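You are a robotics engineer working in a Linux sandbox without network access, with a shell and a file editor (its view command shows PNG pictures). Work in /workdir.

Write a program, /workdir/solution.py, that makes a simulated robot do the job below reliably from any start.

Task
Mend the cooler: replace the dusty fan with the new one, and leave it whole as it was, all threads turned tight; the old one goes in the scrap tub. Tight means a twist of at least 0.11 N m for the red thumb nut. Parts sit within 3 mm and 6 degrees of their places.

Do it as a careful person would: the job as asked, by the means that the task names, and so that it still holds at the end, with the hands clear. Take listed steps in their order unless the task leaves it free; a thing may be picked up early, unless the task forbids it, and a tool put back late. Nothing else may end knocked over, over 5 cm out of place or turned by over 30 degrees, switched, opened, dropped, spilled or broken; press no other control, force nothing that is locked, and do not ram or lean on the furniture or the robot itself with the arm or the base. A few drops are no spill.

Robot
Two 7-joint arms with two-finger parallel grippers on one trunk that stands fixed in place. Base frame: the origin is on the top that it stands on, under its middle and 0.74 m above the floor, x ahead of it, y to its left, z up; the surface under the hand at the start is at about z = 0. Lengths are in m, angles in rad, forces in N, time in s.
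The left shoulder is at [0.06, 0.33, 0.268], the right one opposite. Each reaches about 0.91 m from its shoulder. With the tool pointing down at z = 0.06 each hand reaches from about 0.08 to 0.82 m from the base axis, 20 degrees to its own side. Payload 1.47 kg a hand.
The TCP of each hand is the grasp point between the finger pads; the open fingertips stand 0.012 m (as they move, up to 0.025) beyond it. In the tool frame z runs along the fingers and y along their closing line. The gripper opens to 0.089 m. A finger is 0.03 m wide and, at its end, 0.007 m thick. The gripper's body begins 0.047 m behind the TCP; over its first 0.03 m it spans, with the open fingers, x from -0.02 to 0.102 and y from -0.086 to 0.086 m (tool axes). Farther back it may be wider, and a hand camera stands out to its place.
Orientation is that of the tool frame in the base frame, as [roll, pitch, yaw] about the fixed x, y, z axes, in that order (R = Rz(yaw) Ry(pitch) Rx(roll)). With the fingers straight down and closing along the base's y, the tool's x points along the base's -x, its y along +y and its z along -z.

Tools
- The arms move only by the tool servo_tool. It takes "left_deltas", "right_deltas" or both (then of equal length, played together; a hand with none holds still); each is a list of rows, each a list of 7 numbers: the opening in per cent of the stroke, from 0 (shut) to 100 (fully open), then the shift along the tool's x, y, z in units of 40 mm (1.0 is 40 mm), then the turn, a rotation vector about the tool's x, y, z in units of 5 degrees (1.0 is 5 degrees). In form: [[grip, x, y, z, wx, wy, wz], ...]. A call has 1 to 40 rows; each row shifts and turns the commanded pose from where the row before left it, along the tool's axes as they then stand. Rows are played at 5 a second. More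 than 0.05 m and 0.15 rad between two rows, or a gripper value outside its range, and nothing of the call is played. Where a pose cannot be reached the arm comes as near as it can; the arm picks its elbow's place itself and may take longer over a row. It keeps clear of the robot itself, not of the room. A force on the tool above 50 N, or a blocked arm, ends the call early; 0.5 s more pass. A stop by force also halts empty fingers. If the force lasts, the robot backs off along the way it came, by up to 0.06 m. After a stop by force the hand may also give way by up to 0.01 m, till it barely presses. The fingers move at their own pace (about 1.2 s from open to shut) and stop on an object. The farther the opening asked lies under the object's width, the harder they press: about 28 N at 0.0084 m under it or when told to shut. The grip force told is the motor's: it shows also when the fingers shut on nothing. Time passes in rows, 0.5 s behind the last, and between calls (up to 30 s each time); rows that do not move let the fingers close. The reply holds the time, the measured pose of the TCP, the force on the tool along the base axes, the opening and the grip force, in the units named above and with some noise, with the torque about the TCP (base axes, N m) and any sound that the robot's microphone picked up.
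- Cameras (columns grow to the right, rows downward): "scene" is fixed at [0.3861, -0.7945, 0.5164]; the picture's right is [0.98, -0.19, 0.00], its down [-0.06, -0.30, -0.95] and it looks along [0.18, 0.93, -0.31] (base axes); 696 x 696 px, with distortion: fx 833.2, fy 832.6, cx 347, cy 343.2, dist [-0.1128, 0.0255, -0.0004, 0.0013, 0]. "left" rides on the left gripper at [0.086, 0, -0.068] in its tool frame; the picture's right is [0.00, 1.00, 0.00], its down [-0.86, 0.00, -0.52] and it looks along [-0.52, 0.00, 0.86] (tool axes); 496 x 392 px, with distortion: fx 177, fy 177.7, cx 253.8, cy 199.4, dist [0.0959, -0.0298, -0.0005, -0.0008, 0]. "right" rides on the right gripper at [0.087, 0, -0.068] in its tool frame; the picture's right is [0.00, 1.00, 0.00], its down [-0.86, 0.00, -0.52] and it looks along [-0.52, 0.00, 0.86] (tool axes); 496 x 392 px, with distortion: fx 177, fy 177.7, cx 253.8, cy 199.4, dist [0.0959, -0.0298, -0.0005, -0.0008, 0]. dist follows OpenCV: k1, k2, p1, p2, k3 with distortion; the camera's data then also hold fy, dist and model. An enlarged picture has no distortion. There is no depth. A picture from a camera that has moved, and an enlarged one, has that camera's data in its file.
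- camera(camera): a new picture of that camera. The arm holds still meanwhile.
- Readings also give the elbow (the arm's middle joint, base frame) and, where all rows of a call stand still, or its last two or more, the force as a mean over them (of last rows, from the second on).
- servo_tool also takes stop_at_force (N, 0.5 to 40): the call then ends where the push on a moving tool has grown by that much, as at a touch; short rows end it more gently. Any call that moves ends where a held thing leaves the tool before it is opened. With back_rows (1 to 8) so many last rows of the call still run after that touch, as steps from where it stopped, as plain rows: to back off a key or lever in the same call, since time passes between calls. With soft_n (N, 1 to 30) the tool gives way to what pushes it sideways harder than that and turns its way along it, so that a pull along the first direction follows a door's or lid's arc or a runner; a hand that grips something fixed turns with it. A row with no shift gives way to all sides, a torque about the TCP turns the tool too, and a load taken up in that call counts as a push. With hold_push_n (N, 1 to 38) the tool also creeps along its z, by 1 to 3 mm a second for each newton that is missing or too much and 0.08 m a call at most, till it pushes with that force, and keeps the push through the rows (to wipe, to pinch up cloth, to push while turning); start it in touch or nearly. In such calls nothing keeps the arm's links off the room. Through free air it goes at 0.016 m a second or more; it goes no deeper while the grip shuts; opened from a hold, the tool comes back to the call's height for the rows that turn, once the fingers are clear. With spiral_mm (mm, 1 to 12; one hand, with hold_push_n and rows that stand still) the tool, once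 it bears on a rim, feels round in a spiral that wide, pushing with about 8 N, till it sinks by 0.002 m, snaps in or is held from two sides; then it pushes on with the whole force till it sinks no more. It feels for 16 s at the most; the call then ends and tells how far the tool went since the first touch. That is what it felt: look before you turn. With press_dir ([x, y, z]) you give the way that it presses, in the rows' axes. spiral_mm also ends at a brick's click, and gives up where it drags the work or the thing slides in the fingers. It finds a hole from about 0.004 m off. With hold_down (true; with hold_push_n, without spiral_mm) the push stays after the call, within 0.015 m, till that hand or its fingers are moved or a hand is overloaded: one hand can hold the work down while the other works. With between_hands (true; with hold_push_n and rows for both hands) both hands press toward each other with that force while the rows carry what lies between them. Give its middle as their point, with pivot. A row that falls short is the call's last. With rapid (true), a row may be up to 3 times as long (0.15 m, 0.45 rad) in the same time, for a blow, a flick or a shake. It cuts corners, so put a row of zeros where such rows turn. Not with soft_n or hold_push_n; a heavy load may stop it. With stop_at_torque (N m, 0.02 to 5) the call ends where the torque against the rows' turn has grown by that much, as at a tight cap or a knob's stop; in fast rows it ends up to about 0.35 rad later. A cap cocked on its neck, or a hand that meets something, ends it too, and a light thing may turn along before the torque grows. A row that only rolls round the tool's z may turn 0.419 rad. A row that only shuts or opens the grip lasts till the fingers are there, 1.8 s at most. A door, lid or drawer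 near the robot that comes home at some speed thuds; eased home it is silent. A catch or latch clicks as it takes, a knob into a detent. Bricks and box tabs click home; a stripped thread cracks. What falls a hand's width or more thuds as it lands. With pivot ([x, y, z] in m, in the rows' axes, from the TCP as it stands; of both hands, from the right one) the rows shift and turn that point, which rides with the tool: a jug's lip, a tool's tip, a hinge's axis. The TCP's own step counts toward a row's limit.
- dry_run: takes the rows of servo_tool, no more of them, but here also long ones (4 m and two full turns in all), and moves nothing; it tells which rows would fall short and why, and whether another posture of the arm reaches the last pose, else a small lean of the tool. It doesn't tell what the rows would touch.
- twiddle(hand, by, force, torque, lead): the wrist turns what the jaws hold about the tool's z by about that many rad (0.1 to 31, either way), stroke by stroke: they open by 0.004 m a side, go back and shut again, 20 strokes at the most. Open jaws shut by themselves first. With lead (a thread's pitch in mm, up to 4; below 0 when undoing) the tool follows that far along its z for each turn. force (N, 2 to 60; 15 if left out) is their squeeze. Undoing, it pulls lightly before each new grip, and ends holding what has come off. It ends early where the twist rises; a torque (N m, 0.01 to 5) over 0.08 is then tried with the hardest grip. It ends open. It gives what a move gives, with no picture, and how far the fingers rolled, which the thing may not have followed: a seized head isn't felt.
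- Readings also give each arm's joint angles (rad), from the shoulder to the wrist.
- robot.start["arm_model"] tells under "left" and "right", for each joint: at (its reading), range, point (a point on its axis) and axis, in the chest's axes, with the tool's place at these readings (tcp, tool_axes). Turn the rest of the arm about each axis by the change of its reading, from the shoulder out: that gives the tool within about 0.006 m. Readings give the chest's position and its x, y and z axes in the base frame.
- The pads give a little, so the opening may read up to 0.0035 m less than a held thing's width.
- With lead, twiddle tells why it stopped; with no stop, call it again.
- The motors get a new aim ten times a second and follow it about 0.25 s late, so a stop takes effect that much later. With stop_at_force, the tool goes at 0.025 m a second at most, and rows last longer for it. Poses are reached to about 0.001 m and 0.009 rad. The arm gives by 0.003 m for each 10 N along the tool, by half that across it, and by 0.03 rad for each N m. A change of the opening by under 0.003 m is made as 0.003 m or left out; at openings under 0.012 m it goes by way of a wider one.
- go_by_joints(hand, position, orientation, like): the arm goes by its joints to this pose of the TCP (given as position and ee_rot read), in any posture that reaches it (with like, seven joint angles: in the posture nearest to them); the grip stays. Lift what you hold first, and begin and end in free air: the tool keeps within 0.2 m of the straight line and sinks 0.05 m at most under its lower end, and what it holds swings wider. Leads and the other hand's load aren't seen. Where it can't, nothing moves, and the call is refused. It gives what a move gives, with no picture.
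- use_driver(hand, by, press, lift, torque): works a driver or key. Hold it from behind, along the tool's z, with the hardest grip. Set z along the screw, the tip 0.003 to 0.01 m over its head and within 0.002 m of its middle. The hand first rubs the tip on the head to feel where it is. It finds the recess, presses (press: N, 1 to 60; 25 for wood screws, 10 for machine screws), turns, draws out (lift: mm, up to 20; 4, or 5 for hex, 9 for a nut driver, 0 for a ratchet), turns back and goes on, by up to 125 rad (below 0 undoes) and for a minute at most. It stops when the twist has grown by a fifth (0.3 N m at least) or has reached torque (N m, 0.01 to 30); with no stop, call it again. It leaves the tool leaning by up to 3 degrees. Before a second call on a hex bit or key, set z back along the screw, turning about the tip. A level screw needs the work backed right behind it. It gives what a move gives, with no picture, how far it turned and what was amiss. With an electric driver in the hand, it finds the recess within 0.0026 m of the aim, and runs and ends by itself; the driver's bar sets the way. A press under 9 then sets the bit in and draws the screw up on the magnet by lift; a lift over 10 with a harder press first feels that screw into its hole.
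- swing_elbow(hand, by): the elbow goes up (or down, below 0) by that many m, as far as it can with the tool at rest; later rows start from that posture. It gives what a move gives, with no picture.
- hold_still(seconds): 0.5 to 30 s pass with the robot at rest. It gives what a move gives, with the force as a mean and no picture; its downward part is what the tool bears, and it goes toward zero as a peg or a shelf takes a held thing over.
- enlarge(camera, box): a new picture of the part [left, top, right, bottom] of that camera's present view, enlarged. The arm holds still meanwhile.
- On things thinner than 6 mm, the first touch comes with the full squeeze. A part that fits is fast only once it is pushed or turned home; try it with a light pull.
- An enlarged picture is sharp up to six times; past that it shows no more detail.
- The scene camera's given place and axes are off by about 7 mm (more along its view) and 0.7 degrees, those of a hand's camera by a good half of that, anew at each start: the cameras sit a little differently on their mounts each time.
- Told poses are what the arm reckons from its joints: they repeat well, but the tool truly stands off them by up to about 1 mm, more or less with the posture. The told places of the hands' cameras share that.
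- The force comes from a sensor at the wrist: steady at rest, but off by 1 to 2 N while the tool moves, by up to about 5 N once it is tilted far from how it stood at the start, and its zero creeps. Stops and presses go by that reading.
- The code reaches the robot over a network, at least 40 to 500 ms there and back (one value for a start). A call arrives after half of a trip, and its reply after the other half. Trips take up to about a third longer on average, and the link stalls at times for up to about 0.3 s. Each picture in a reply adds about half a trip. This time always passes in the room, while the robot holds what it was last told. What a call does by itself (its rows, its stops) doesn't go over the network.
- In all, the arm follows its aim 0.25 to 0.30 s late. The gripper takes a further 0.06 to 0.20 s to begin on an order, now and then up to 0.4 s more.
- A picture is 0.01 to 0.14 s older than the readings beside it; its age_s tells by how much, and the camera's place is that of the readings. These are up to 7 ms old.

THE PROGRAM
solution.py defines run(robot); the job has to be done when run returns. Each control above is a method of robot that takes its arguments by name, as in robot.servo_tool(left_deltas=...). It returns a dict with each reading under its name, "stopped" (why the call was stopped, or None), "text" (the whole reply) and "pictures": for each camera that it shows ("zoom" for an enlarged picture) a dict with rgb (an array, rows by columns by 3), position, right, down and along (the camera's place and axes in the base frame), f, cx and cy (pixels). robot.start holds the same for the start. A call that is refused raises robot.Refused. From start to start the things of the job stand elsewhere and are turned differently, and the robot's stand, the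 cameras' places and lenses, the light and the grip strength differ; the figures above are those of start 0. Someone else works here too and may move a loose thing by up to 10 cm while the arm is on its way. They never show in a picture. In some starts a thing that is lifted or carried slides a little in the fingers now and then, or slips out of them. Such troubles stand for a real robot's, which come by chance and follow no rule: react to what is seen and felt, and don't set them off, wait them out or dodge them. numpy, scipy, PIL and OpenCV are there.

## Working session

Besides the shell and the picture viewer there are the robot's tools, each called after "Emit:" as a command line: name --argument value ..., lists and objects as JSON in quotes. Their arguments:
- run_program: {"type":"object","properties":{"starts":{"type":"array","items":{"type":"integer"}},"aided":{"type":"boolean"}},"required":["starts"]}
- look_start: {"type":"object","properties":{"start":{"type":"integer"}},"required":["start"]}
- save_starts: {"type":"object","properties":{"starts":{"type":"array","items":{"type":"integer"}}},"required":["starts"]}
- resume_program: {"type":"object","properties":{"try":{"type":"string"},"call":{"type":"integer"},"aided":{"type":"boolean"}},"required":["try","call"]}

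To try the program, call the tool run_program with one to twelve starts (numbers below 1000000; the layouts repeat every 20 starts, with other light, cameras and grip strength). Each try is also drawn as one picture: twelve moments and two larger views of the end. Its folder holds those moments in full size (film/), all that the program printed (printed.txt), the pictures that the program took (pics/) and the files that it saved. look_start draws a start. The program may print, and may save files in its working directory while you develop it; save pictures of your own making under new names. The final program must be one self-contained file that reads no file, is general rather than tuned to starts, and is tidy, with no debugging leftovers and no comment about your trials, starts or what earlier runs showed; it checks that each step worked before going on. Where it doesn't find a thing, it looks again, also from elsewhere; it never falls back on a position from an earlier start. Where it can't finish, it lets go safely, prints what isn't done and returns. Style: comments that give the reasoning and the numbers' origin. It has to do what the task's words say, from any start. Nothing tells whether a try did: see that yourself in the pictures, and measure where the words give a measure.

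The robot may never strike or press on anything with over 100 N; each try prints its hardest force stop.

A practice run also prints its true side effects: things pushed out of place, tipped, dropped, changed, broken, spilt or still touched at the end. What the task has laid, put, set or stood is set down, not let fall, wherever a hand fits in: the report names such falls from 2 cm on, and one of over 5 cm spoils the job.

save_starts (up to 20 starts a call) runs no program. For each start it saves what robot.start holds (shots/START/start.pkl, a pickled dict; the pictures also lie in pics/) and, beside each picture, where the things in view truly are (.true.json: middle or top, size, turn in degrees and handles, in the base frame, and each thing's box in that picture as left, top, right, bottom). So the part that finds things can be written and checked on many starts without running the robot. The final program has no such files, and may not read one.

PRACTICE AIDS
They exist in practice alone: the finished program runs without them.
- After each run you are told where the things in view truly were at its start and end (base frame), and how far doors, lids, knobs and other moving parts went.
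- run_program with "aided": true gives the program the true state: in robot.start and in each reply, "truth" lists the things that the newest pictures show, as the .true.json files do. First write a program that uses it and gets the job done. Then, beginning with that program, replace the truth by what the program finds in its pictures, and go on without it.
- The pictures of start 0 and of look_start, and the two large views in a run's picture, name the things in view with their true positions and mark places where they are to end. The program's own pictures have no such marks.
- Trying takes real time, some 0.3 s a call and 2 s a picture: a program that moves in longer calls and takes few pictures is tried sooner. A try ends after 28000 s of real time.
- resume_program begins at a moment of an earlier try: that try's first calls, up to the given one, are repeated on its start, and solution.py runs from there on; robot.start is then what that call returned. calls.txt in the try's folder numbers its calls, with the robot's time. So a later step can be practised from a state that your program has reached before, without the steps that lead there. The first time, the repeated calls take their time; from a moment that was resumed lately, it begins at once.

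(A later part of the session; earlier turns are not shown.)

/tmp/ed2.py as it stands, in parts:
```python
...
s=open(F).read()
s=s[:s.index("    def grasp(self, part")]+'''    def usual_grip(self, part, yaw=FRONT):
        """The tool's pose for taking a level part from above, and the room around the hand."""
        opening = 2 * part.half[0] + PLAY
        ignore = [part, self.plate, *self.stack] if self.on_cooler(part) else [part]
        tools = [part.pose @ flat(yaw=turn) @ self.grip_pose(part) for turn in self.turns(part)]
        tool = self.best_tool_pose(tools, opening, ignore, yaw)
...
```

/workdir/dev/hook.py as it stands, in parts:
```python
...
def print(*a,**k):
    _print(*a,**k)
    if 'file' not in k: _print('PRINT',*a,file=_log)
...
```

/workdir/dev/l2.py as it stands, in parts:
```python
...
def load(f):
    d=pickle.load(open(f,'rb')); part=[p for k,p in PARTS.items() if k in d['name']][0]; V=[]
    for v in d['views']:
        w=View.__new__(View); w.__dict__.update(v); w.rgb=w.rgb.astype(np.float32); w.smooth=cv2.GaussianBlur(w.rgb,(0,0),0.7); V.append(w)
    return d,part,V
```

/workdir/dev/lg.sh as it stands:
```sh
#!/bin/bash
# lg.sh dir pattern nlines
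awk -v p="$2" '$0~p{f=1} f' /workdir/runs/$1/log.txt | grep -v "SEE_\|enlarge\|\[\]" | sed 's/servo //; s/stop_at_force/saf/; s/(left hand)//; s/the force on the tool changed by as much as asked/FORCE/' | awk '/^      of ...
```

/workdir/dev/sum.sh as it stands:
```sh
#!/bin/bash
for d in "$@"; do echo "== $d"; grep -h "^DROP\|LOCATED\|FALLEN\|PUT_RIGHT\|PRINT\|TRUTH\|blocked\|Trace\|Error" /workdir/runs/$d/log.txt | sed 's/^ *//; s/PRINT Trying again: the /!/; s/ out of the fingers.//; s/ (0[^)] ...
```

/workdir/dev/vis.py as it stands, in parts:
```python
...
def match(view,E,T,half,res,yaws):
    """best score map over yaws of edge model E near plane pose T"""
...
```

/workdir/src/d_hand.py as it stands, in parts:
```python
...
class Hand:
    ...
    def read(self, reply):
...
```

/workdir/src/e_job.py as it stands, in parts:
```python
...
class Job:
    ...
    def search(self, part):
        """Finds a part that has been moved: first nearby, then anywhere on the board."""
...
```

Emit:
run_program --starts '[15,16,17,18,19,0]' --aided true

```text
start 15: the program ran to its end; ended at 1864 s after 604 calls; force stops 0; side effects: none; picture: runs/035_start15/film.png
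truly, at the start (base frame, m): dummy load middle [0.468, 0.277, 0.053], turned 63.0 degrees; new fan middle [0.362, 0.056, 0.021], turned -99.0 degrees; blue dust filter middle [0.465, 0.279, 0.082], turned 63.0 degrees; white finger guard middle [0.465, 0.279, 0.09], turned 63.0 degrees; red thumb nut middle [0.476, 0.245, 0.1], turned 63.0 degrees; red thumb nut middle [0.454, 0.312, 0.1], turned 63.0 degrees; dusty fan middle [0.465, 0.279, 0.066], turned 63.0 degrees; scrap tub top [0.685, 0.395, 0.012], turned 44.0 degrees; cooler leaflet middle [0.329, 0.551, 0.133], turned 34.0 degrees; cooler project board middle [0.523, 0.267, 0.004], turned 44.0 degrees; yellow banana plug middle [0.14, 0.02, 0.007], turned 45.0 degrees; scrap tub middle [0.685, 0.395, 0.022], turned 44.0 degrees
truly, at the end (base frame, m): dummy load middle [0.464, 0.275, 0.053], turned 63.0 degrees; new fan middle [0.462, 0.277, 0.065], turned -117.0 degrees; blue dust filter middle [0.462, 0.277, 0.082], turned 63.0 degrees; white finger guard middle [0.462, 0.277, 0.09], turned -117.0 degrees; red thumb nut middle [0.473, 0.243, 0.1], turned -61.0 degrees; red thumb nut middle [0.451, 0.31, 0.1], turned -18.0 degrees; dusty fan middle [0.686, 0.396, 0.025], turned 44.0 degrees; scrap tub top [0.685, 0.395, 0.012], turned 44.0 degrees; cooler project board middle [0.523, 0.267, 0.004], turned 44.0 degrees; cooler leaflet middle [0.329, 0.551, 0.133], turned 34.0 degrees; scrap tub middle [0.685, 0.395, 0.022], turned 44.0 degrees; yellow banana plug middle [0.14, 0.02, 0.007], turned 45.0 degrees
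Trying again: the first thumb nut slipped out of the fingers.
Trying again: the first thumb nut slipped out of the fingers.
Trying again: the finger guard slipped out of the fingers.
Trying again: the finger guard slipped out of the fingers.
Trying again: the finger guard slipped out of the fingers.
The cooler is mended.
sim time 1864.2 calls 604 cpu 216

start 16: the program ran to its end; ended at 2008 s after 787 calls; force stops 0; side effects: none; picture: runs/035_start16/film.png
truly, at the start (base frame, m): dummy load middle [0.587, 0.288, 0.053], turned 52.0 degrees; new fan middle [0.361, 0.279, 0.021], turned 134.0 degrees; blue dust filter middle [0.584, 0.29, 0.082], turned 52.0 degrees; white finger guard middle [0.584, 0.29, 0.09], turned 52.0 degrees; red thumb nut middle [0.589, 0.255, 0.1], turned 52.0 degrees; red thumb nut middle [0.58, 0.325, 0.1], turned 52.0 degrees; dusty fan middle [0.584, 0.29, 0.066], turned 52.0 degrees; scrap tub top [0.687, 0.42, 0.012], turned 45.0 degrees; cooler leaflet middle [0.387, 0.598, 0.133], turned 34.0 degrees; cooler project board middle [0.527, 0.29, 0.004], turned 45.0 degrees; scrap tub middle [0.687, 0.42, 0.022], turned 45.0 degrees
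truly, at the end (base frame, m): dummy load middle [0.585, 0.288, 0.053], turned 53.0 degrees; new fan middle [0.361, 0.279, 0.021], turned 134.0 degrees; blue dust filter middle [0.391, 0.093, 0.013], turned -95.0 degrees; white finger guard middle [0.501, 0.152, 0.012], turned 53.0 degrees; red thumb nut middle [0.518, 0.391, 0.014], turned 51.0 degrees; red thumb nut middle [0.492, 0.331, 0.014], turned 30.0 degrees; dusty fan middle [0.639, 0.367, 0.038], turned 57.0 degrees; scrap tub top [0.688, 0.421, 0.012], turned 46.0 degrees; cooler project board middle [0.527, 0.29, 0.004], turned 45.0 degrees; cooler leaflet middle [0.376, 0.616, 0.133], turned 33.0 degrees; yellow banana plug middle [0.14, 0.02, 0.007], turned 45.0 degrees; blue banana plug middle [0.079, 0.072, 0.007], turned 45.0 degrees; red banana plug middle [0.091, 0.027, 0.007], turned 45.0 degrees; scrap tub middle [0.688, 0.421, 0.022], turned 46.0 degrees; black banana plug middle [0.041, 0.091, 0.007], turned 45.0 degrees
Trying again: the first thumb nut slipped out of the fingers.
Trying again: the fingers met something beside the first thumb nut.
Trying again: the fingers met something beside the first thumb nut.
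Trying again: the fingers met something beside the first thumb nut.
Trying again: the first thumb nut slipped out of the fingers.
Trying again: the dust filter slipped out of the fingers.
Trying again: the dusty fan slipped out of the fingers.
Stopped: the dusty fan is lost. Not done: put the dusty fan in the scrap tub; fit the new fan; fit the dust filter; fit the finger guard; screw on the first thumb nut; screw on the second thumb nut; tighten the first thumb nut; tighten the second thumb nut; check the cooler.
sim time 2007.9 calls 787 cpu 379

start 17: the program ran to its end; ended at 1395 s after 412 calls; force stops 0; side effects: load fan old was dropped, not set down; picture: runs/035_start17/film.png
truly, at the start (base frame, m): dummy load middle [0.48, 0.33, 0.053], turned 30.0 degrees; new fan middle [0.56, 0.227, 0.021], turned -94.0 degrees; blue dust filter middle [0.479, 0.333, 0.082], turned 30.0 degrees; white finger guard middle [0.479, 0.333, 0.09], turned 30.0 degrees; red thumb nut middle [0.47, 0.299, 0.1], turned 30.0 degrees; red thumb nut middle [0.488, 0.367, 0.1], turned 30.0 degrees; dusty fan middle [0.479, 0.333, 0.066], turned 30.0 degrees; scrap tub top [0.67, 0.384, 0.012], turned 43.0 degrees; cooler leaflet middle [0.328, 0.547, 0.133], turned 57.0 degrees; cooler project board middle [0.507, 0.258, 0.004], turned 43.0 degrees; scrap tub middle [0.67, 0.384, 0.022], turned 43.0 degrees
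truly, at the end (base frame, m): dummy load middle [0.479, 0.331, 0.053], turned 30.0 degrees; new fan middle [0.478, 0.334, 0.065], turned -60.0 degrees; blue dust filter middle [0.477, 0.334, 0.082], turned 30.0 degrees; white finger guard middle [0.477, 0.334, 0.09], turned 30.0 degrees; red thumb nut middle [0.468, 0.3, 0.1], turned -17.0 degrees; red thumb nut middle [0.487, 0.368, 0.1], turned 48.0 degrees; dusty fan middle [0.668, 0.382, 0.025], turned -137.0 degrees; scrap tub top [0.67, 0.384, 0.012], turned 43.0 degrees; cooler leaflet middle [0.328, 0.547, 0.133], turned 57.0 degrees; cooler project board middle [0.507, 0.258, 0.004], turned 43.0 degrees; scrap tub middle [0.67, 0.384, 0.022], turned 43.0 degrees
Trying again: the dusty fan slipped out of the fingers.
Trying again: the dusty fan slipped out of the fingers.
Trying again: the finger guard slipped out of the fingers.
Trying again: the first thumb nut slipped out of the fingers.
The cooler is mended.
sim time 1394.5 calls 412 cpu 152

start 18: the program ran to its end; ended at 2197 s after 859 calls; force stops 0; side effects: none; picture: runs/035_start18/film.png
truly, at the start (base frame, m): dummy load middle [0.514, 0.344, 0.053], turned 48.0 degrees; new fan middle [0.512, 0.149, 0.021], turned -89.0 degrees; blue dust filter middle [0.511, 0.346, 0.082], turned 48.0 degrees; white finger guard middle [0.511, 0.346, 0.09], turned 48.0 degrees; red thumb nut middle [0.513, 0.31, 0.1], turned 48.0 degrees; red thumb nut middle [0.51, 0.381, 0.1], turned 48.0 degrees; dusty fan middle [0.511, 0.346, 0.066], turned 48.0 degrees; scrap tub top [0.706, 0.439, 0.012], turned 46.0 degrees; cooler leaflet middle [0.336, 0.559, 0.133], turned 44.0 degrees; cooler project board middle [0.55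, 0.304, 0.004], turned 46.0 degrees; scrap tub middle [0.706, 0.439, 0.022], turned 46.0 degrees
truly, at the end (base frame, m): dummy load middle [0.513, 0.343, 0.053], turned 48.0 degrees; new fan middle [0.511, 0.346, 0.066], turned -42.0 degrees; blue dust filter middle [0.511, 0.346, 0.082], turned 48.0 degrees; white finger guard middle [0.511, 0.345, 0.09], turned 48.0 degrees; red thumb nut middle [0.512, 0.31, 0.1], turned 103.0 degrees; red thumb nut middle [0.382, 0.149, 0.014], turned -130.0 degrees; dusty fan middle [0.706, 0.439, 0.025], turned -133.0 degrees; scrap tub top [0.706, 0.439, 0.012], turned 46.0 degrees; scrap tub middle [0.706, 0.439, 0.022], turned 46.0 degrees; cooler project board middle [0.55, 0.304, 0.004], turned 46.0 degrees; cooler leaflet middle [0.336, 0.559, 0.133], turned 44.0 degrees
Trying again: the views of the guard do not agree.
Trying again: the second thumb nut slipped out of the fingers.
Trying again: the finger guard slipped out of the fingers.
Trying again: the dusty fan slipped out of the fingers.
Trying again: the finger guard slipped out of the fingers.
Trying again: the finger guard slipped out of the fingers.
Trying again: the finger guard slipped out of the fingers.
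Trying again: the second thumb nut slipped out of the fingers.
Trying again: the jaws did not close on the second thumb nut.
Stopped: the second thumb nut is lost. Not done: screw on the second thumb nut; tighten the first thumb nut; tighten the second thumb nut; check the cooler.
sim time 2197.0 calls 859 cpu 413

start 19: the program ran to its end; ended at 2122 s after 628 calls; force stops 0; side effects: none; picture: runs/035_start19/film.png
truly, at the start (base frame, m): dummy load middle [0.509, 0.326, 0.053], turned 77.0 degrees; new fan middle [0.371, 0.061, 0.021], turned -97.0 degrees; blue dust filter middle [0.506, 0.327, 0.082], turned 77.0 degrees; white finger guard middle [0.506, 0.327, 0.09], turned 77.0 degrees; red thumb nut middle [0.525, 0.297, 0.1], turned 77.0 degrees; red thumb nut middle [0.488, 0.357, 0.1], turned 77.0 degrees; dusty fan middle [0.506, 0.327, 0.066], turned 77.0 degrees; scrap tub top [0.681, 0.408, 0.012], turned 46.0 degrees; cooler leaflet middle [0.337, 0.509, 0.133], turned 48.0 degrees; cooler project board middle [0.525, 0.274, 0.004], turned 46.0 degrees; scrap tub middle [0.681, 0.408, 0.022], turned 46.0 degrees
truly, at the end (base frame, m): dummy load middle [0.508, 0.326, 0.053], turned 77.0 degrees; new fan middle [0.506, 0.327, 0.065], turned -103.0 degrees; blue dust filter middle [0.506, 0.326, 0.082], turned -103.0 degrees; white finger guard middle [0.506, 0.326, 0.09], turned 77.0 degrees; red thumb nut middle [0.524, 0.297, 0.1], turned 112.0 degrees; red thumb nut middle [0.487, 0.356, 0.1], turned 91.0 degrees; dusty fan middle [0.682, 0.408, 0.025], turned -133.0 degrees; scrap tub top [0.683, 0.409, 0.012], turned 47.0 degrees; cooler leaflet middle [0.337, 0.509, 0.133], turned 48.0 degrees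; cooler project board middle [0.525, 0.274, 0.004], turned 46.0 degrees; scrap tub middle [0.683, 0.409, 0.022], turned 47.0 degrees
Trying again: the finger guard slipped out of the fingers.
Trying again: the dust filter slipped out of the fingers.
Trying again: the dusty fan slipped out of the fingers.
Trying again: the dusty fan slipped out of the fingers.
Trying again: the finger guard slipped out of the fingers.
Trying again: the finger guard slipped out of the fingers.
The cooler is mended.
sim time 2121.7 calls 628 cpu 372

start 0: the program ran to its end; ended at 1401 s after 462 calls; force stops 0; side effects: none; picture: runs/035_start0/film.png
truly, at the start (base frame, m): dummy load middle [0.502, 0.3, 0.053], turned 4.0 degrees; new fan middle [0.455, 0.136, 0.021], turned -37.0 degrees; blue dust filter middle [0.502, 0.303, 0.082], turned 4.0 degrees; white finger guard middle [0.502, 0.303, 0.09], turned 4.0 degrees; red thumb nut middle [0.479, 0.276, 0.1], turned 4.0 degrees; red thumb nut middle [0.525, 0.33, 0.1], turned 4.0 degrees; dusty fan middle [0.502, 0.303, 0.066], turned 4.0 degrees; scrap tub top [0.715, 0.422, 0.012], turned 45.0 degrees; cooler leaflet middle [0.387, 0.584, 0.133], turned 35.0 degrees; yellow banana plug middle [0.14, 0.02, 0.007], turned 45.0 degrees; cooler project board middle [0.556, 0.291, 0.004], turned 45.0 degrees; red banana plug middle [0.091, 0.027, 0.007], turned 45.0 degrees
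truly, at the end (base frame, m): dummy load middle [0.502, 0.3, 0.053], turned 5.0 degrees; new fan middle [0.502, 0.302, 0.065], turned 5.0 degrees; blue dust filter middle [0.502, 0.302, 0.082], turned 5.0 degrees; white finger guard middle [0.502, 0.303, 0.09], turned 5.0 degrees; red thumb nut middle [0.479, 0.276, 0.1], turned -80.0 degrees; red thumb nut middle [0.525, 0.33, 0.1], turned 73.0 degrees; dusty fan middle [0.715, 0.422, 0.025], turned 45.0 degrees; scrap tub top [0.715, 0.422, 0.012], turned 45.0 degrees; cooler project board middle [0.556, 0.291, 0.004], turned 45.0 degrees; cooler leaflet middle [0.387, 0.584, 0.133], turned 35.0 degrees; scrap tub middle [0.715, 0.422, 0.022], turned 45.0 degrees
Trying again: the first thumb nut slipped out of the fingers.
Trying again: the fingers met something beside the first thumb nut.
Trying again: the fingers met something beside the first thumb nut.
Trying again: the first thumb nut slipped out of the fingers.
The cooler is mended.
sim time 1401.2 calls 462 cpu 85
```

```bash
cd /workdir; dev/sum.sh 035_start{16,18,0} | sed 's/ yaw [-0-9.]*//g; s/ERR //g' | cut -c1-700; grep -c blocked runs/035_*/log.txt | tr '\n' ' '
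```

```text
== 035_start16

DROP first thumb nut 0.056 | 
!first thumb nut slipped | F 6 0.48 | F 3 0.51 | L up 0.50 [-1.1 -0.6 0.6] tilt 90 | PR | 
!fingers met something beside the first thumb nut. | F 3 0.45 | F 2 0.66 | L up -0.03 [-2.3 -2.5 0.5] tilt 90 | PR | 
!fingers met something beside the first thumb nut. | F 3 0.52 | F 2 0.67 | L up 0.03 [ 1.4 -0.3 1. ] tilt 90 | PR | 
!fingers met something beside the first thumb nut. | F 3 0.51 | F 2 0.74 | L up -0.09 [-3.5 -0.5 -1.8] tilt 90 | PR | F 6 0.84 | F 6 0.72 | L up -1.00 [ 0.2 -0.3 0.3] tilt 180 | PR | F 6 0.83 | F 6 None 0.00 | F 6 0.80 | F 6 None 0.00 | F 6 0.83 | F 6 None 0.00 | F 6 0.35 | F 6 0.71 | L up -1.00 [0.5 0.2 0.1] tilt 180 | PR | F 6 0.70 | F 6 0.75 | L up -0.00 [ 0.7 -0.5 -0.2] tilt 90 | PR | 
!first thumb nut slipped | F 6 None 0.00 | F 6 None 0.00 | F 6 None 0.00 | F 6 0.41 | F 6 0.72 | L up -1.00 [0.1 0.4 0.2] tilt 180 | PR | F 6 0.59 | F 6 0.75 | L up 0.02 [ 0.4 0.1 -0.2] tilt 90 | PR | F 6 0.88 | F 6 0.93 | L up 1.00 [-0. 0.5 -0.2] tilt 0 | 
DROP dust filter 0.084 | 
!dust filter slipped | F 6 0.79 | F 6 0.83 | L up 0.71 [-0.1 -0.5 0.3] tilt 45 | PR | F 6 0.87 | F 6 0.94 | L up 1.00 [ 0.5 -0.6 -0.9] tilt 0 | 
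DROP dusty fan 0.064 | 
!dusty fan slipped | F 6 0.29 | F 6 0.26 | F 6 0.34 | F 6 0.23 | F 6 0.31 | F 6 0.26 | F 4 0.29 | F 6 0.28 | F 6 0.27 | F 6 0.29 | F 6 0.26 | F 6 0.21 | F 6 0.27 | F 6 0.28 | L up 1.00 [-33.2 -16.6 -17.5] tilt 90 | PRINT Stopped: the dusty fan is lost. Not done: put the dusty fan in the scrap tub; fit the new fan; fit the d | 
== 035_start18

!views of the guard do not agree. | 
DROP second thumb nut 0.076 | 
!second thumb nut slipped | F 6 0.86 | F 6 0.90 | L up 1.00 [ 0.6 -0.6 -0.1] tilt 0 | 
DROP finger guard 0.015 | 
!finger guard slipped | F 6 0.81 | F 6 0.93 | L up 0.99 [ 0.5 -0. -1.1] tilt 10 | PR | F 6 0.80 | F 6 0.89 | L up 1.00 [ 0.2 -0.3 -0.9] tilt 0 | 
DROP dusty fan 0.207 | 
!dusty fan slipped | F 6 0.65 | F 6 0.79 | L up 0.89 [ 0.1 0.2 -0.7] tilt 28 | PR | F 6 0.69 | F 6 0.80 | L up 1.00 [ 0.4 -0.5 -1. ] tilt 0 | TRUTH dusty fan | 
!finger guard slipped | F 6 0.74 | F 6 0.91 | L up 1.00 [ 0. -0.6 -0.9] tilt 0 | 
DROP finger guard 0.114 | 
!finger guard slipped | F 6 0.80 | F 6 0.89 | L up 0.99 [-0.4 -0.2 -0.9] tilt 10 | PR | F 6 0.79 | F 6 0.93 | L up 1.00 [-0.1 -0.8 -1. ] tilt 0 | 
!finger guard slipped | F 6 0.86 | F 6 0.96 | L up 0.97 [ 0.2 -0.7 -0.2] tilt 167 | PR | F 6 0.83 | F 6 0.95 | L up 1.00 [-0.1 -0.1 -0.5] tilt 180 | 
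!second thumb nut slipped | F 6 0.69 | F 6 0.51 | L up 0.98 [-1.4 -0.2 -0.9] tilt 180 | PR | 
!jaws did not close on the second thumb nut. | F 6 0.66 | F 6 0.52 | L up 0.99 [-0.9 -1.2 -0.7] tilt 180 | PR | F 6 0.39 | F 6 None 0.00 | F 6 0.75 | F 6 0.69 | L up -1.00 [ 0.4 0.2 -0.3] tilt 180 | PR | F 6 None 0.00 | F 6 None 0.00 | F 6 0.76 | F 6 None 0.00 | F 6 None 0.00 | F 6 None 0.00 | F 6 0.36 | F 6 None 0.00 | F 6 None 0.00 | F 6 0.34 | F 1 None 0.00 | F 1 None 0.00 | L up 1.00 [-0.8 43.5 0. ] tilt 180 | PRINT Stopped: the second thumb nut is lost. Not done: screw on the second thumb nut; tighten the first thumb  | 
== 035_start0

DROP first thumb nut 0.095 | 
!first thumb nut slipped | F 6 0.59 | F 6 0.70 | L up 0.01 [ 0.9 0.7 -0.7] tilt 90 | PR | 
!fingers met something beside the first thumb nut. | F 6 0.63 | F 6 0.72 | L up -0.01 [ 0.6 0.8 -0.6] tilt 90 | PR | 
!fingers met something beside the first thumb nut. | F 6 0.69 | F 6 0.72 | L up -0.02 [ 0.5 0.7 -0.4] tilt 90 | PR | F 6 0.69 | F 6 0.74 | L up 0.01 [ 0.1 1.4 -0.4] tilt 90 | PR | F 6 0.90 | F 6 0.94 | L up 1.00 [ 0.4 1.1 -0.2] tilt 0 | 
DROP first thumb nut 0.080 | 
!first thumb nut slipped | F 6 0.85 | F 6 0.86 | L up 1.00 [ 0. 1. -0.1] tilt 0 | PRINT The cooler is mended. | 
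runs/035_start0/log.txt:0 runs/035_start15/log.txt:0 runs/035_start16/log.txt:0 runs/035_start17/log.txt:0 runs/035_start18/log.txt:0 runs/035_start19/log.txt:0 
```

```bash
cd /workdir; cat > dev/fl.py <<'E'
import sys,glob,re
run=sys.argv[1]; L=open(f'/workdir/runs/{run}/log.txt').read().split('\n'); n=0
for l in L:
    m=re.match(r'  #(\d+)',l)
    if m: n=int(m.group(1))
    if re.search('FALLEN|LOCATED|PRINT|^DROP',l) and int(sys.argv[2])<=n<=int(sys.argv[3]): print(n,l.strip()[:170])
E
python3 dev/fl.py 035_start16 40 330; echo; python3 dev/fl.py 035_start18 560 760
```

```text
51 FALLEN 6 (0.4371 0.4927 0.0107 y-51.4 t61.2) share 0.48
57 FALLEN 3 (0.4286 0.5031 0.0136 y131.1 t60.2) share 0.51
57 LOCATED first thumb nut (0.4286 0.5031 0.0136 y131.1 t60.2) up 0.50 ERR [-1.1 -0.6  0.6] yaw 0.0 tilt 90 [([0.432, 0.499, 0.01], 90), ([0.58, 0.325, 0.1], 0)]
62 PRINT Trying again: the fingers met something beside the first thumb nut.
72 FALLEN 3 (0.4312 0.5002 0.0107 y0.5 t6.9) share 0.45
76 FALLEN 2 (0.4347 0.4997 0.0103 y-147.0 t88.3) share 0.66
76 LOCATED first thumb nut (0.4347 0.4997 0.0103 y-147.0 t88.3) up -0.03 ERR [-2.3 -2.5  0.5] yaw 0.0 tilt 90 [([0.432, 0.499, 0.01], 90), ([0.58, 0.325, 0.1], 0)]
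79 PRINT Trying again: the fingers met something beside the first thumb nut.
87 FALLEN 3 (0.4319 0.4968 0.0122 y-65.8 t34.0) share 0.52
91 FALLEN 2 (0.4283 0.4956 0.0112 y-73.2 t88.6) share 0.67
91 LOCATED first thumb nut (0.4283 0.4956 0.0112 y-73.2 t88.6) up 0.03 ERR [ 1.4 -0.3  1. ] yaw 0.0 tilt 90 [([0.432, 0.499, 0.01], 90), ([0.58, 0.325, 0.1], 0)]
94 PRINT Trying again: the fingers met something beside the first thumb nut.
104 FALLEN 3 (0.4304 0.4937 0.0141 y-122.6 t45.5) share 0.51
108 FALLEN 2 (0.4335 0.5018 0.0077 y-146.9 t84.9) share 0.74
108 LOCATED first thumb nut (0.4335 0.5018 0.0077 y-146.9 t84.9) up -0.09 ERR [-3.5 -0.5 -1.8] yaw 0.0 tilt 90 [([0.432, 0.499, 0.01], 90), ([0.58, 0.325, 0.1], 0)]
136 FALLEN 6 (0.4583 0.2396 0.0082 y179.8 t0.7) share 0.84
148 FALLEN 6 (0.4581 0.2398 0.0083 y-174.2 t1.0) share 0.72
148 LOCATED first thumb nut (0.4581 0.2398 0.0083 y-174.2 t1.0) up -1.00 ERR [ 0.2 -0.3  0.3] yaw 0.0 tilt 180 [([0.458, 0.24, 0.014], 180), ([0.58, 0.325, 0.1], 0)]
171 FALLEN 6 (0.4828 0.2671 0.0080 y179.8 t1.1) share 0.83
183 FALLEN 6 None share 0.00
195 FALLEN 6 (0.4829 0.2673 0.0079 y179.4 t0.9) share 0.80
209 FALLEN 6 None share 0.00
221 FALLEN 6 (0.4825 0.2668 0.0081 y174.3 t0.1) share 0.83
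235 FALLEN 6 None share 0.00
247 FALLEN 6 (0.4822 0.2433 0.0300 y180.0 t24.9) share 0.35
259 FALLEN 6 (0.4825 0.2673 0.0081 y177.8 t0.8) share 0.71
259 LOCATED first thumb nut (0.4825 0.2673 0.0081 y177.8 t0.8) up -1.00 ERR [0.5 0.2 0.1] yaw 0.0 tilt 180 [([0.482, 0.267, 0.014], 180), ([0.58, 0.325, 0.1], 0)]
292 FALLEN 6 (0.4469 0.2312 0.0173 y-178.5 t88.4) share 0.70
304 FALLEN 6 (0.4469 0.2313 0.0177 y-100.3 t89.9) share 0.75
304 LOCATED first thumb nut (0.4469 0.2313 0.0177 y-100.3 t89.9) up -0.00 ERR [ 0.7 -0.5 -0.2] yaw 0.0 tilt 90 [([0.445, 0.226, 0.018], 90), ([0.58, 0.325, 0.1], 0)]
311 PRINT Trying again: the first thumb nut slipped out of the fingers.
325 FALLEN 6 None share 0.00

593 PRINT Trying again: the second thumb nut slipped out of the fingers.
605 FALLEN 6 (0.6514 0.4741 0.0076 y168.3 t1.6) share 0.69
619 FALLEN 6 (0.6508 0.4738 0.0190 y-52.9 t11.8) share 0.51
619 LOCATED second thumb nut (0.6508 0.4738 0.0190 y-52.9 t11.8) up 0.98 ERR [-1.4 -0.2 -0.9] yaw 0.0 tilt 180 [([0.512, 0.31, 0.1], 0), ([0.651, 0.474, 0.014], 180)]
623 PRINT Trying again: the jaws did not close on the second thumb nut.
637 FALLEN 6 (0.6517 0.4764 0.0078 y171.7 t0.7) share 0.66
650 FALLEN 6 (0.6517 0.4762 0.0193 y-57.2 t6.9) share 0.52
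650 LOCATED second thumb nut (0.6517 0.4762 0.0193 y-57.2 t6.9) up 0.99 ERR [-0.9 -1.2 -0.7] yaw 0.0 tilt 180 [([0.512, 0.31, 0.1], 0), ([0.652, 0.477, 0.014], 180)]
675 FALLEN 6 (0.5244 0.2746 0.0778 y158.1 t71.1) share 0.39
689 FALLEN 6 None share 0.00
701 FALLEN 6 (0.3994 0.2658 0.0074 y174.2 t1.4) share 0.75
715 FALLEN 6 (0.3993 0.2663 0.0077 y174.3 t1.3) share 0.69
715 LOCATED second thumb nut (0.3993 0.2663 0.0077 y174.3 t1.3) up -1.00 ERR [ 0.4  0.2 -0.3] yaw 0.0 tilt 180 [([0.512, 0.31, 0.1], 0), ([0.399, 0.266, 0.014], 180)]
741 FALLEN 6 None share 0.00
753 FALLEN 6 None share 0.00
```

```bash
cd /workdir; cat > dev/sv.py <<'E'
import pickle,sys
from PIL import Image
rows=[[Image.fromarray(v['rgb']).resize((260,204)) for v in pickle.load(open('/workdir/runs/%s/fallen%s.pkl'%tuple(a.split(':')),'rb'))['views']] for a in sys.argv[1:]]
W=Image.new('RGB',(260*6,204*len(rows)))
for j,r in enumerate(rows):
    for i,m in enumerate(r): W.paste(m,(260*i,204*j))
W.save('/workdir/view/m.png')
E
python3 dev/fl.py 035_start16 480 570 | cut -c1-100;  python3 dev/sv.py 035_start16:51 035_start16:57 035_start16:108 035_start16:$(python3 dev/fl.py 035_start16 480 800 | grep -A1 "dusty fan slipped" | tail -1 | cut -d' ' -f1); dev/lg.sh 035_start16 "#57 " 12 200
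```

```text
521 DROP dust filter 0.084 from cooler
521 PRINT Trying again: the dust filter slipped out of the fingers.
534 FALLEN 6 (0.5282 0.2199 0.0352 y-127.3 t44.8) share 0.79
546 FALLEN 6 (0.5280 0.2200 0.0355 y-127.3 t44.8) share 0.83
546 LOCATED dust filter (0.5280 0.2200 0.0355 y-127.3 t44.8) up 0.71 ERR [-0.1 -0.5  0.3] yaw -0.3 t

    FALLEN 3 (0.4286 0.5031 0.0136 y131.1 t60.2) share 0.51
   LOCATED first thumb nut (0.4286 0.5031 0.0136 y131.1 t60.2) up 0.50 ERR [-1.1 -0.6  0.6] yaw 0.0 tilt 90 [([0.432, 0.499, 0.01], 90), ([0.58, 0.325, 0.1], 0)]
PUT_RIGHT first thumb nut
  #58 t233 n5  p=[0.5117, 0.4425, 0.1847] r=[-180.     0.1  -44.8] F=[-0.1, -0.2, 0.0] Mz=0.0 w=0.0281 g=0.1 J=[  0 -14   1  56 -59]  off [ 0.3 -0.1  0.4] [-0.  -0.1 -0.2]
  #59 t234 go_by n0 {'hand': 'left', 'position': [0.5113679143388058, 0.44259115318131664, 0.18430000000000002], 'orientation': [3.141592653589793, 0.0, np.float64(-0.7853981633974484)], 'like': [np.f
  #60 t236 n6  p=[0.4343, 0.5102, 0.1424] r=[173.3 -15.1 -58.5] F=[-0.4, 0.1, -0.1] Mz=0.02 w=0.0281 g=0.1 J=[ -10  -23   19   58 -103]  off [-0.1  0.7 -0.1] [0.3 0.2 0. ]
  #61 t239 n7 {'saf': 6} p=[0.434, 0.5098, 0.0835] r=[173.  -14.7 -58.5] F=[-0.1, 0.1, 0.0] Mz=0.0 w=0.0281 g=0.0 J=[ -10  -22   24   49 -109]  off [-0.4  0.3 -0.3] [-0.1 -0.1 -0. ]
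  #62 t241 n11 {'saf': 6} p=[0.4311, 0.5076, 0.0542] r=[173.1 -14.6 -58.5] F=[-0.3, 0.0, -0.1] Mz=0.01 w=0.0281 g=0.1 J=[ -11  -21   27   45 -112] stopped in row 9 : the force on the tool changed by a
PRINT Trying again: the fingers met something beside the first thumb nut.
RECOVER
LOCATE first thumb nut
```

View /workdir/view/m.png

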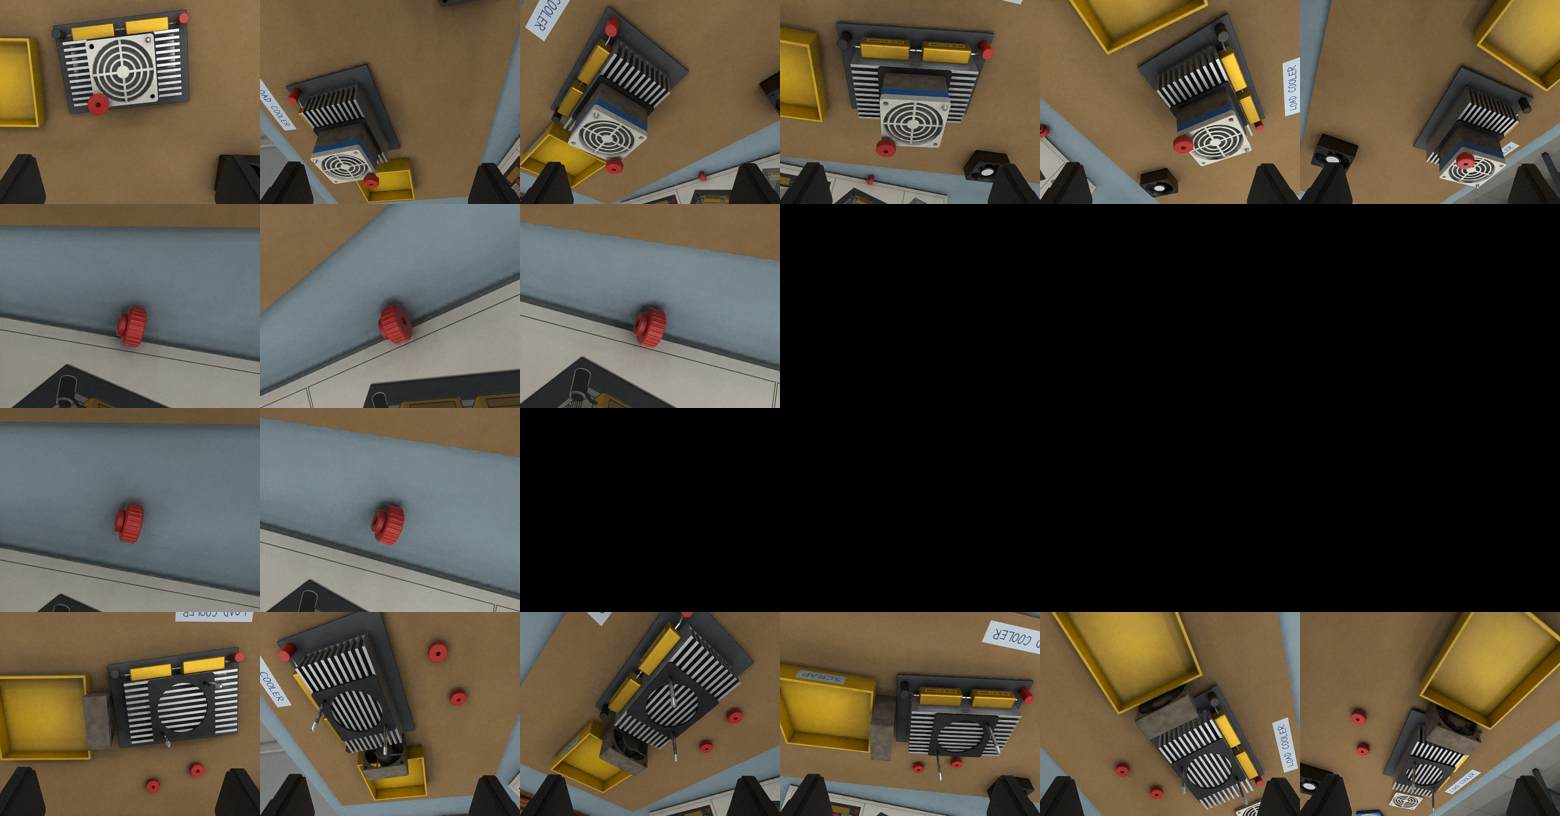

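```bash
cd /workdir; wc -l src/*.py; cat src/a_geometry.py src/b_shapes.py
```

```text
  138 src/a_geometry.py
  145 src/b_shapes.py
  224 src/c_vision.py
  123 src/c_vision2.py
  155 src/d_hand.py
  900 src/e_job.py
 1685 total
"""Mend the cooler: swap its dusty fan for the new one and screw it together again.

The cooler is a stack on two studs: fan, blue dust filter, white finger guard and two red
thumb nuts. The left hand does all the work and finds each part with its own camera, by
fitting the part's edges to an enlarged picture. It looks again right before every grasp
and every fitting, and checks each step by sight, by the jaws' opening or by force.

Poses are 4 x 4 matrices in the base frame. A part's pose is that of the middle of its top
face. Sizes of things were measured in the hand camera's pictures.
"""
from contextlib import suppress
from dataclasses import dataclass
from itertools import product
from typing import Callable

import cv2
import numpy as np
from scipy.ndimage import gaussian_filter, maximum_filter
from scipy.spatial.transform import Rotation

MM = 0.001
DEG = np.pi / 180
QUARTER = np.pi / 2

BOARD_Z = 0.008                 # top of the project board; the table is at 0
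BOARD_HALF = (0.33, 0.165)
PLATE_Z = 0.053                 # the cooler's plate, on which the fan sits
STUD_Z = 0.098                  # tips of the studs
STUD_OFFSET = 0.025             # the studs stand on one diagonal of a 50 mm square
TUB_FLOOR_Z = 0.012
PITCH_MM = 0.7                  # the studs are M4

# What the fingers have to keep clear of: the middle of each block's top, and half its size.
COOLER_BLOCKS = [((0, -0.003, 0.013), (0.080, 0.055)),      # base
                 ((0, -0.044, 0.038), (0.078, 0.009)),      # resistors and binding posts
                 ((0, 0, 0.050), (0.062, 0.035)),           # fins
                 ((0, 0, PLATE_Z), (0.036, 0.036)),
                 ((STUD_OFFSET, STUD_OFFSET, STUD_Z), (0.003, 0.003)),
                 ((-STUD_OFFSET, -STUD_OFFSET, STUD_Z), (0.003, 0.003))]
TUB_BLOCKS = [((0, 0, -0.024), (0.058, 0.052)),
              *[((side * 0.057, 0, 0), (0.003, 0.052)) for side in (-1, 1)],
              *[((0, side * 0.051, 0), (0.058, 0.003)) for side in (-1, 1)]]


class Mishap(Exception):
    """A step did not work, but may be tried again."""


class GiveUp(Exception):
    """The job cannot be carried on."""


# ---------------------------------------------------------------------------- poses

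def flat(x=0.0, y=0.0, z=0.0, yaw=0.0):
    """A level pose."""
    return nudge([x, y, z, 0, 0, yaw])


def nudge(step):
    """The pose given by a shift and a rotation vector."""
    pose = np.eye(4)
    pose[:3, :3] = Rotation.from_rotvec(step[3:]).as_matrix()
    pose[:3, 3] = step[:3]
    return pose


def step_between(a, b):
    """Shift and rotation vector that lead from pose a to pose b, in a's axes."""
    relative = np.linalg.inv(a) @ b
    return np.r_[relative[:3, 3], Rotation.from_matrix(relative[:3, :3]).as_rotvec()]


def carry(pose, points):
    return points @ pose[:3, :3].T + pose[:3, 3]


def raised(pose, dz):
    return flat(z=dz) @ pose


def at_height(pose, z):
    return raised(pose, z - pose[2, 3])


def yaw_of(pose):
    return np.arctan2(pose[1, 0], pose[0, 0])


def levelled(pose, z):
    return flat(pose[0, 3], pose[1, 3], z, yaw_of(pose))


def tilt_of(pose):
    """How far a pose's z axis leans from the vertical, be it up or down."""
    return np.arccos(min(1.0, abs(pose[2, 2])))


def pitch(angle):
    return nudge([0, 0, 0, 0, angle, 0])


def distance(a, b):
    return np.linalg.norm(a[:3, 3] - b[:3, 3])


def apart(a, b):
    """Distance between two poses, seen from above."""
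    return np.linalg.norm(a[:2, 3] - b[:2, 3])


def wrap(angle, period=2 * np.pi):
    return (angle + period / 2) % period - period / 2


def turned_like(pose, model, period):
    """A pose turned by whole periods so as to be as like the model as it can."""
    return pose @ flat(yaw=period * round(wrap(yaw_of(model) - yaw_of(pose)) / period))


FINGERS_DOWN = nudge([0, 0, 0, np.pi, 0, 0])


def upright(tool):
    """A tool's pose with the fingers turned straight down."""
    return levelled(tool, tool[2, 3]) @ FINGERS_DOWN


def gaps_to(points, blocks):
    """The least distance from points to each block, below zero inside it. A block stands on
    the table; it is given by the pose of its top and half its length and width."""
    gaps = []
    for top, half in blocks:
        local = (points - top[:3, 3]) @ top[:3, :3]
        x, y, z = np.abs(local[:, 0]) - half[0], np.abs(local[:, 1]) - half[1], local[:, 2]
        outside = np.sqrt(sum(np.maximum(beyond, 0) ** 2 for beyond in (x, y, z)))
        gaps.append(np.min(outside + np.minimum(np.maximum(np.maximum(x, y), z), 0)))
    return np.array(gaps)

# ---------------------------------------------------------------------------- shapes
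# A shape is a list of points on edges. Each row holds x, y, z, the level direction that
# points away from the face, the depth of the wall under the edge (below zero for an edge at
# the foot of a wall), and 1 if the face is sure to be brighter than what lies beyond it.
# Arguments are in mm.

def ring(radius, z=0, wall=0, at=(0, 0), hole=False, bright=False):
    count = 4 * int(np.clip(radius, 4, 20))
    angle = (np.arange(count) + 0.5) * 2 * np.pi / count
    out = np.c_[np.cos(angle), np.sin(angle)]
    return np.c_[(at + radius * out) * MM, np.full(count, z * MM),
                 -out if hole else out, np.tile([wall * MM, bright], (count, 1))]


def line(start, end, z=0, wall=0, gap=2.0, bright=False):
    """A straight edge with the face on its left."""
    along = np.subtract(end, start)
    length = np.linalg.norm(along)
    count = max(1, round(length / gap))
    share = (np.arange(count)[:, None] + 0.5) / count
    rest = [z * MM, along[1] / length, -along[0] / length, wall * MM, bright]
    return np.c_[(start + share * along) * MM, np.tile(rest, (count, 1))]


def rectangle(hx, hy, z=0, wall=0, corner=0, gap=2.0, hole=False):
    sides = [((-hx + corner, -hy), (hx - corner, -hy)), ((hx, -hy + corner), (hx, hy - corner)),
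             ((hx - corner, hy), (-hx + corner, hy)), ((-hx, hy - corner), (-hx, -hy + corner))]
    return np.vstack([line(*(side[::-1] if hole else side), z, wall, gap) for side in sides])


def frame(thickness):
    """What fan, filter and guard share: a 60 mm square with an opening and four holes."""
    holes = [ring(2.35, 0, thickness, (x, y), hole=True) for x in (-25, 25) for y in (-25, 25)]
    return np.vstack([rectangle(30, 30, 0, thickness, corner=3.5),
                      ring(28, 0, thickness, hole=True), *holes])


def grille():
    """The guard's hub and its three rings, 1.8 mm wide and 2 mm under the top face."""
    rings = [ring(radius + side * 0.9, -2, 1.5, hole=side < 0, bright=True)
             for radius in (11.25, 17.25, 23.2) for side in (1, -1)]
    return np.vstack([ring(5.8, -2, 1.5, bright=True), *rings])


def fins(inner, outer, rows=range(-5, 6)):
    """Stretches of the 11 bright fin tops, 2.8 mm wide, 6.69 mm apart, 3 mm under the plate."""
    return np.vstack([line((a * side, row * 6.69 - 1.4 * side), (b * side, row * 6.69 - 1.4 * side),
                           -3, 30, gap=3.5, bright=True)
                      for row in rows for a, b in ((inner, outer), (-outer, -inner))
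                      for side in (1, -1)])


FIN_ENDS = np.vstack([line((61.85 * side, row * 6.69 - 0.6 * side),
                           (61.85 * side, row * 6.69 + 0.6 * side), -3, 30, gap=0.4, bright=True)
                      for row in range(-5, 6) for side in (1, -1)])
HEAT_SINK = np.vstack([fins(46, 60), FIN_ENDS])
PLATE = np.vstack([HEAT_SINK, fins(0, 14, range(-3, 4)), ring(28, 0, 3, hole=True),
                   rectangle(36, 36, 0, 3, corner=4)])
FAN = np.vstack([frame(25), ring(10, -0.8, bright=True), ring(12, -0.8, 10)])
FILTER = frame(9)
GUARD = np.vstack([frame(7), grille()])
NUT = np.vstack([ring(9.55, -0.7, 1), ring(9.55, -7.7, -7), *[ring(2.35, hole=True)] * 2])
NUT_UNDERSIDE = np.vstack([ring(6, -0.3, 4), ring(2.35, hole=True),
                           ring(9.55, -4.7, 1), ring(9.55, -11.3, -7)])
TUB = np.vstack([rectangle(58, 52, 0, 28, 2, gap=4), rectangle(55, 49, 0, 24, 2, gap=4, hole=True)])

FRAME_FACE = np.array([[x * a, y * b, 0] for x in (-1, 1) for y in (-1, 1)
                       for a, b in ((19, 27), (27, 19), (21.6, 21.6))]) * MM


# Colours are told apart by ratios, which outlast changes of light and exposure. Each limit
# lies about halfway between the thing's own ratio and that of the brown board (red / green
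# 1.3, green / blue 1.6) or, for blue, of the table (blue / red 1.4).

def is_red(face, middle):
    """Glare can bleach a nut's top, but not its bore."""
    return face[0] > 1.9 * face[1] or middle[0] > 2.5 * middle[1]


def is_blue(face, middle):
    return face[2] > 1.9 * face[0]


def is_yellow(face, middle):
    """Read on the tub's walls, where the ratio is over 4; glare can bleach its floor."""
    return face[1] > 2.3 * face[2]


def is_white(face, middle):
    return middle.max() < 1.5 * middle.min() and middle.sum() < 1.9 * face.sum()


def has_white_label(face, middle):
    """The new fan's label is over three times as bright as its frame, the dusty one's hardly."""
    return middle.sum() > 1.9 * face.sum()


def is_dusty(face, middle):
    return not has_white_label(face, middle) and not is_blue(face, middle)


@dataclass(eq=False)
class Part:
    name: str
    edges: np.ndarray
    half: tuple                 # half its length and width
    height: float
    period: float               # turn after which it looks the same; 0 for a round thing
    face: np.ndarray            # points at which its colour is read
    has_colour: Callable
    seat_z: float = 0.0         # height of its underside when it sits on the cooler
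    bite: float = 0.0           # how far the fingertips reach down its sides
    underside: tuple = None     # edges and colour test from below, if it has a wrong way up
    pose: np.ndarray = None     # where it was last seen or left

    def middle(self, pose):
        return pose @ flat(z=-self.height / 2)

    def hull(self):
        """Points all round the part, in its frame."""
        return np.vstack([carry(face, edges[:, :3]) for face, edges, _ in map(self.side, (False, True))])

    def turned_over(self):
        """The pose of the underside, in the part's frame."""
        return flat(z=-self.height) @ FINGERS_DOWN

    def side(self, below):
        """The pose of its top or its underside, all edges that show from there, and their colour test."""
        edges, has_colour = below and self.underside or (self.edges, self.has_colour)
        depth = -self.height / MM
        near_wall = (rectangle(30, 30, depth, depth, corner=3.5) if self.period
                     else ring(9.55, -4.7 if below else -0.7, -7))
        return self.turned_over() if below else np.eye(4), np.vstack([edges, near_wall]), has_colour


def square_part(name, edges, height, *rest):
    return Part(name, edges, (0.03, 0.03), height, QUARTER, FRAME_FACE, *rest)


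def thumb_nut(name):
    """The fingertips take the 8 mm of knurled head and stay clear of the guard."""
    return Part(name, NUT, (0.0094, 0.0094), 0.012, 0, ring(6)[:, :3], is_red, 0.094, 0.0078,
                (NUT_UNDERSIDE, is_red))
```

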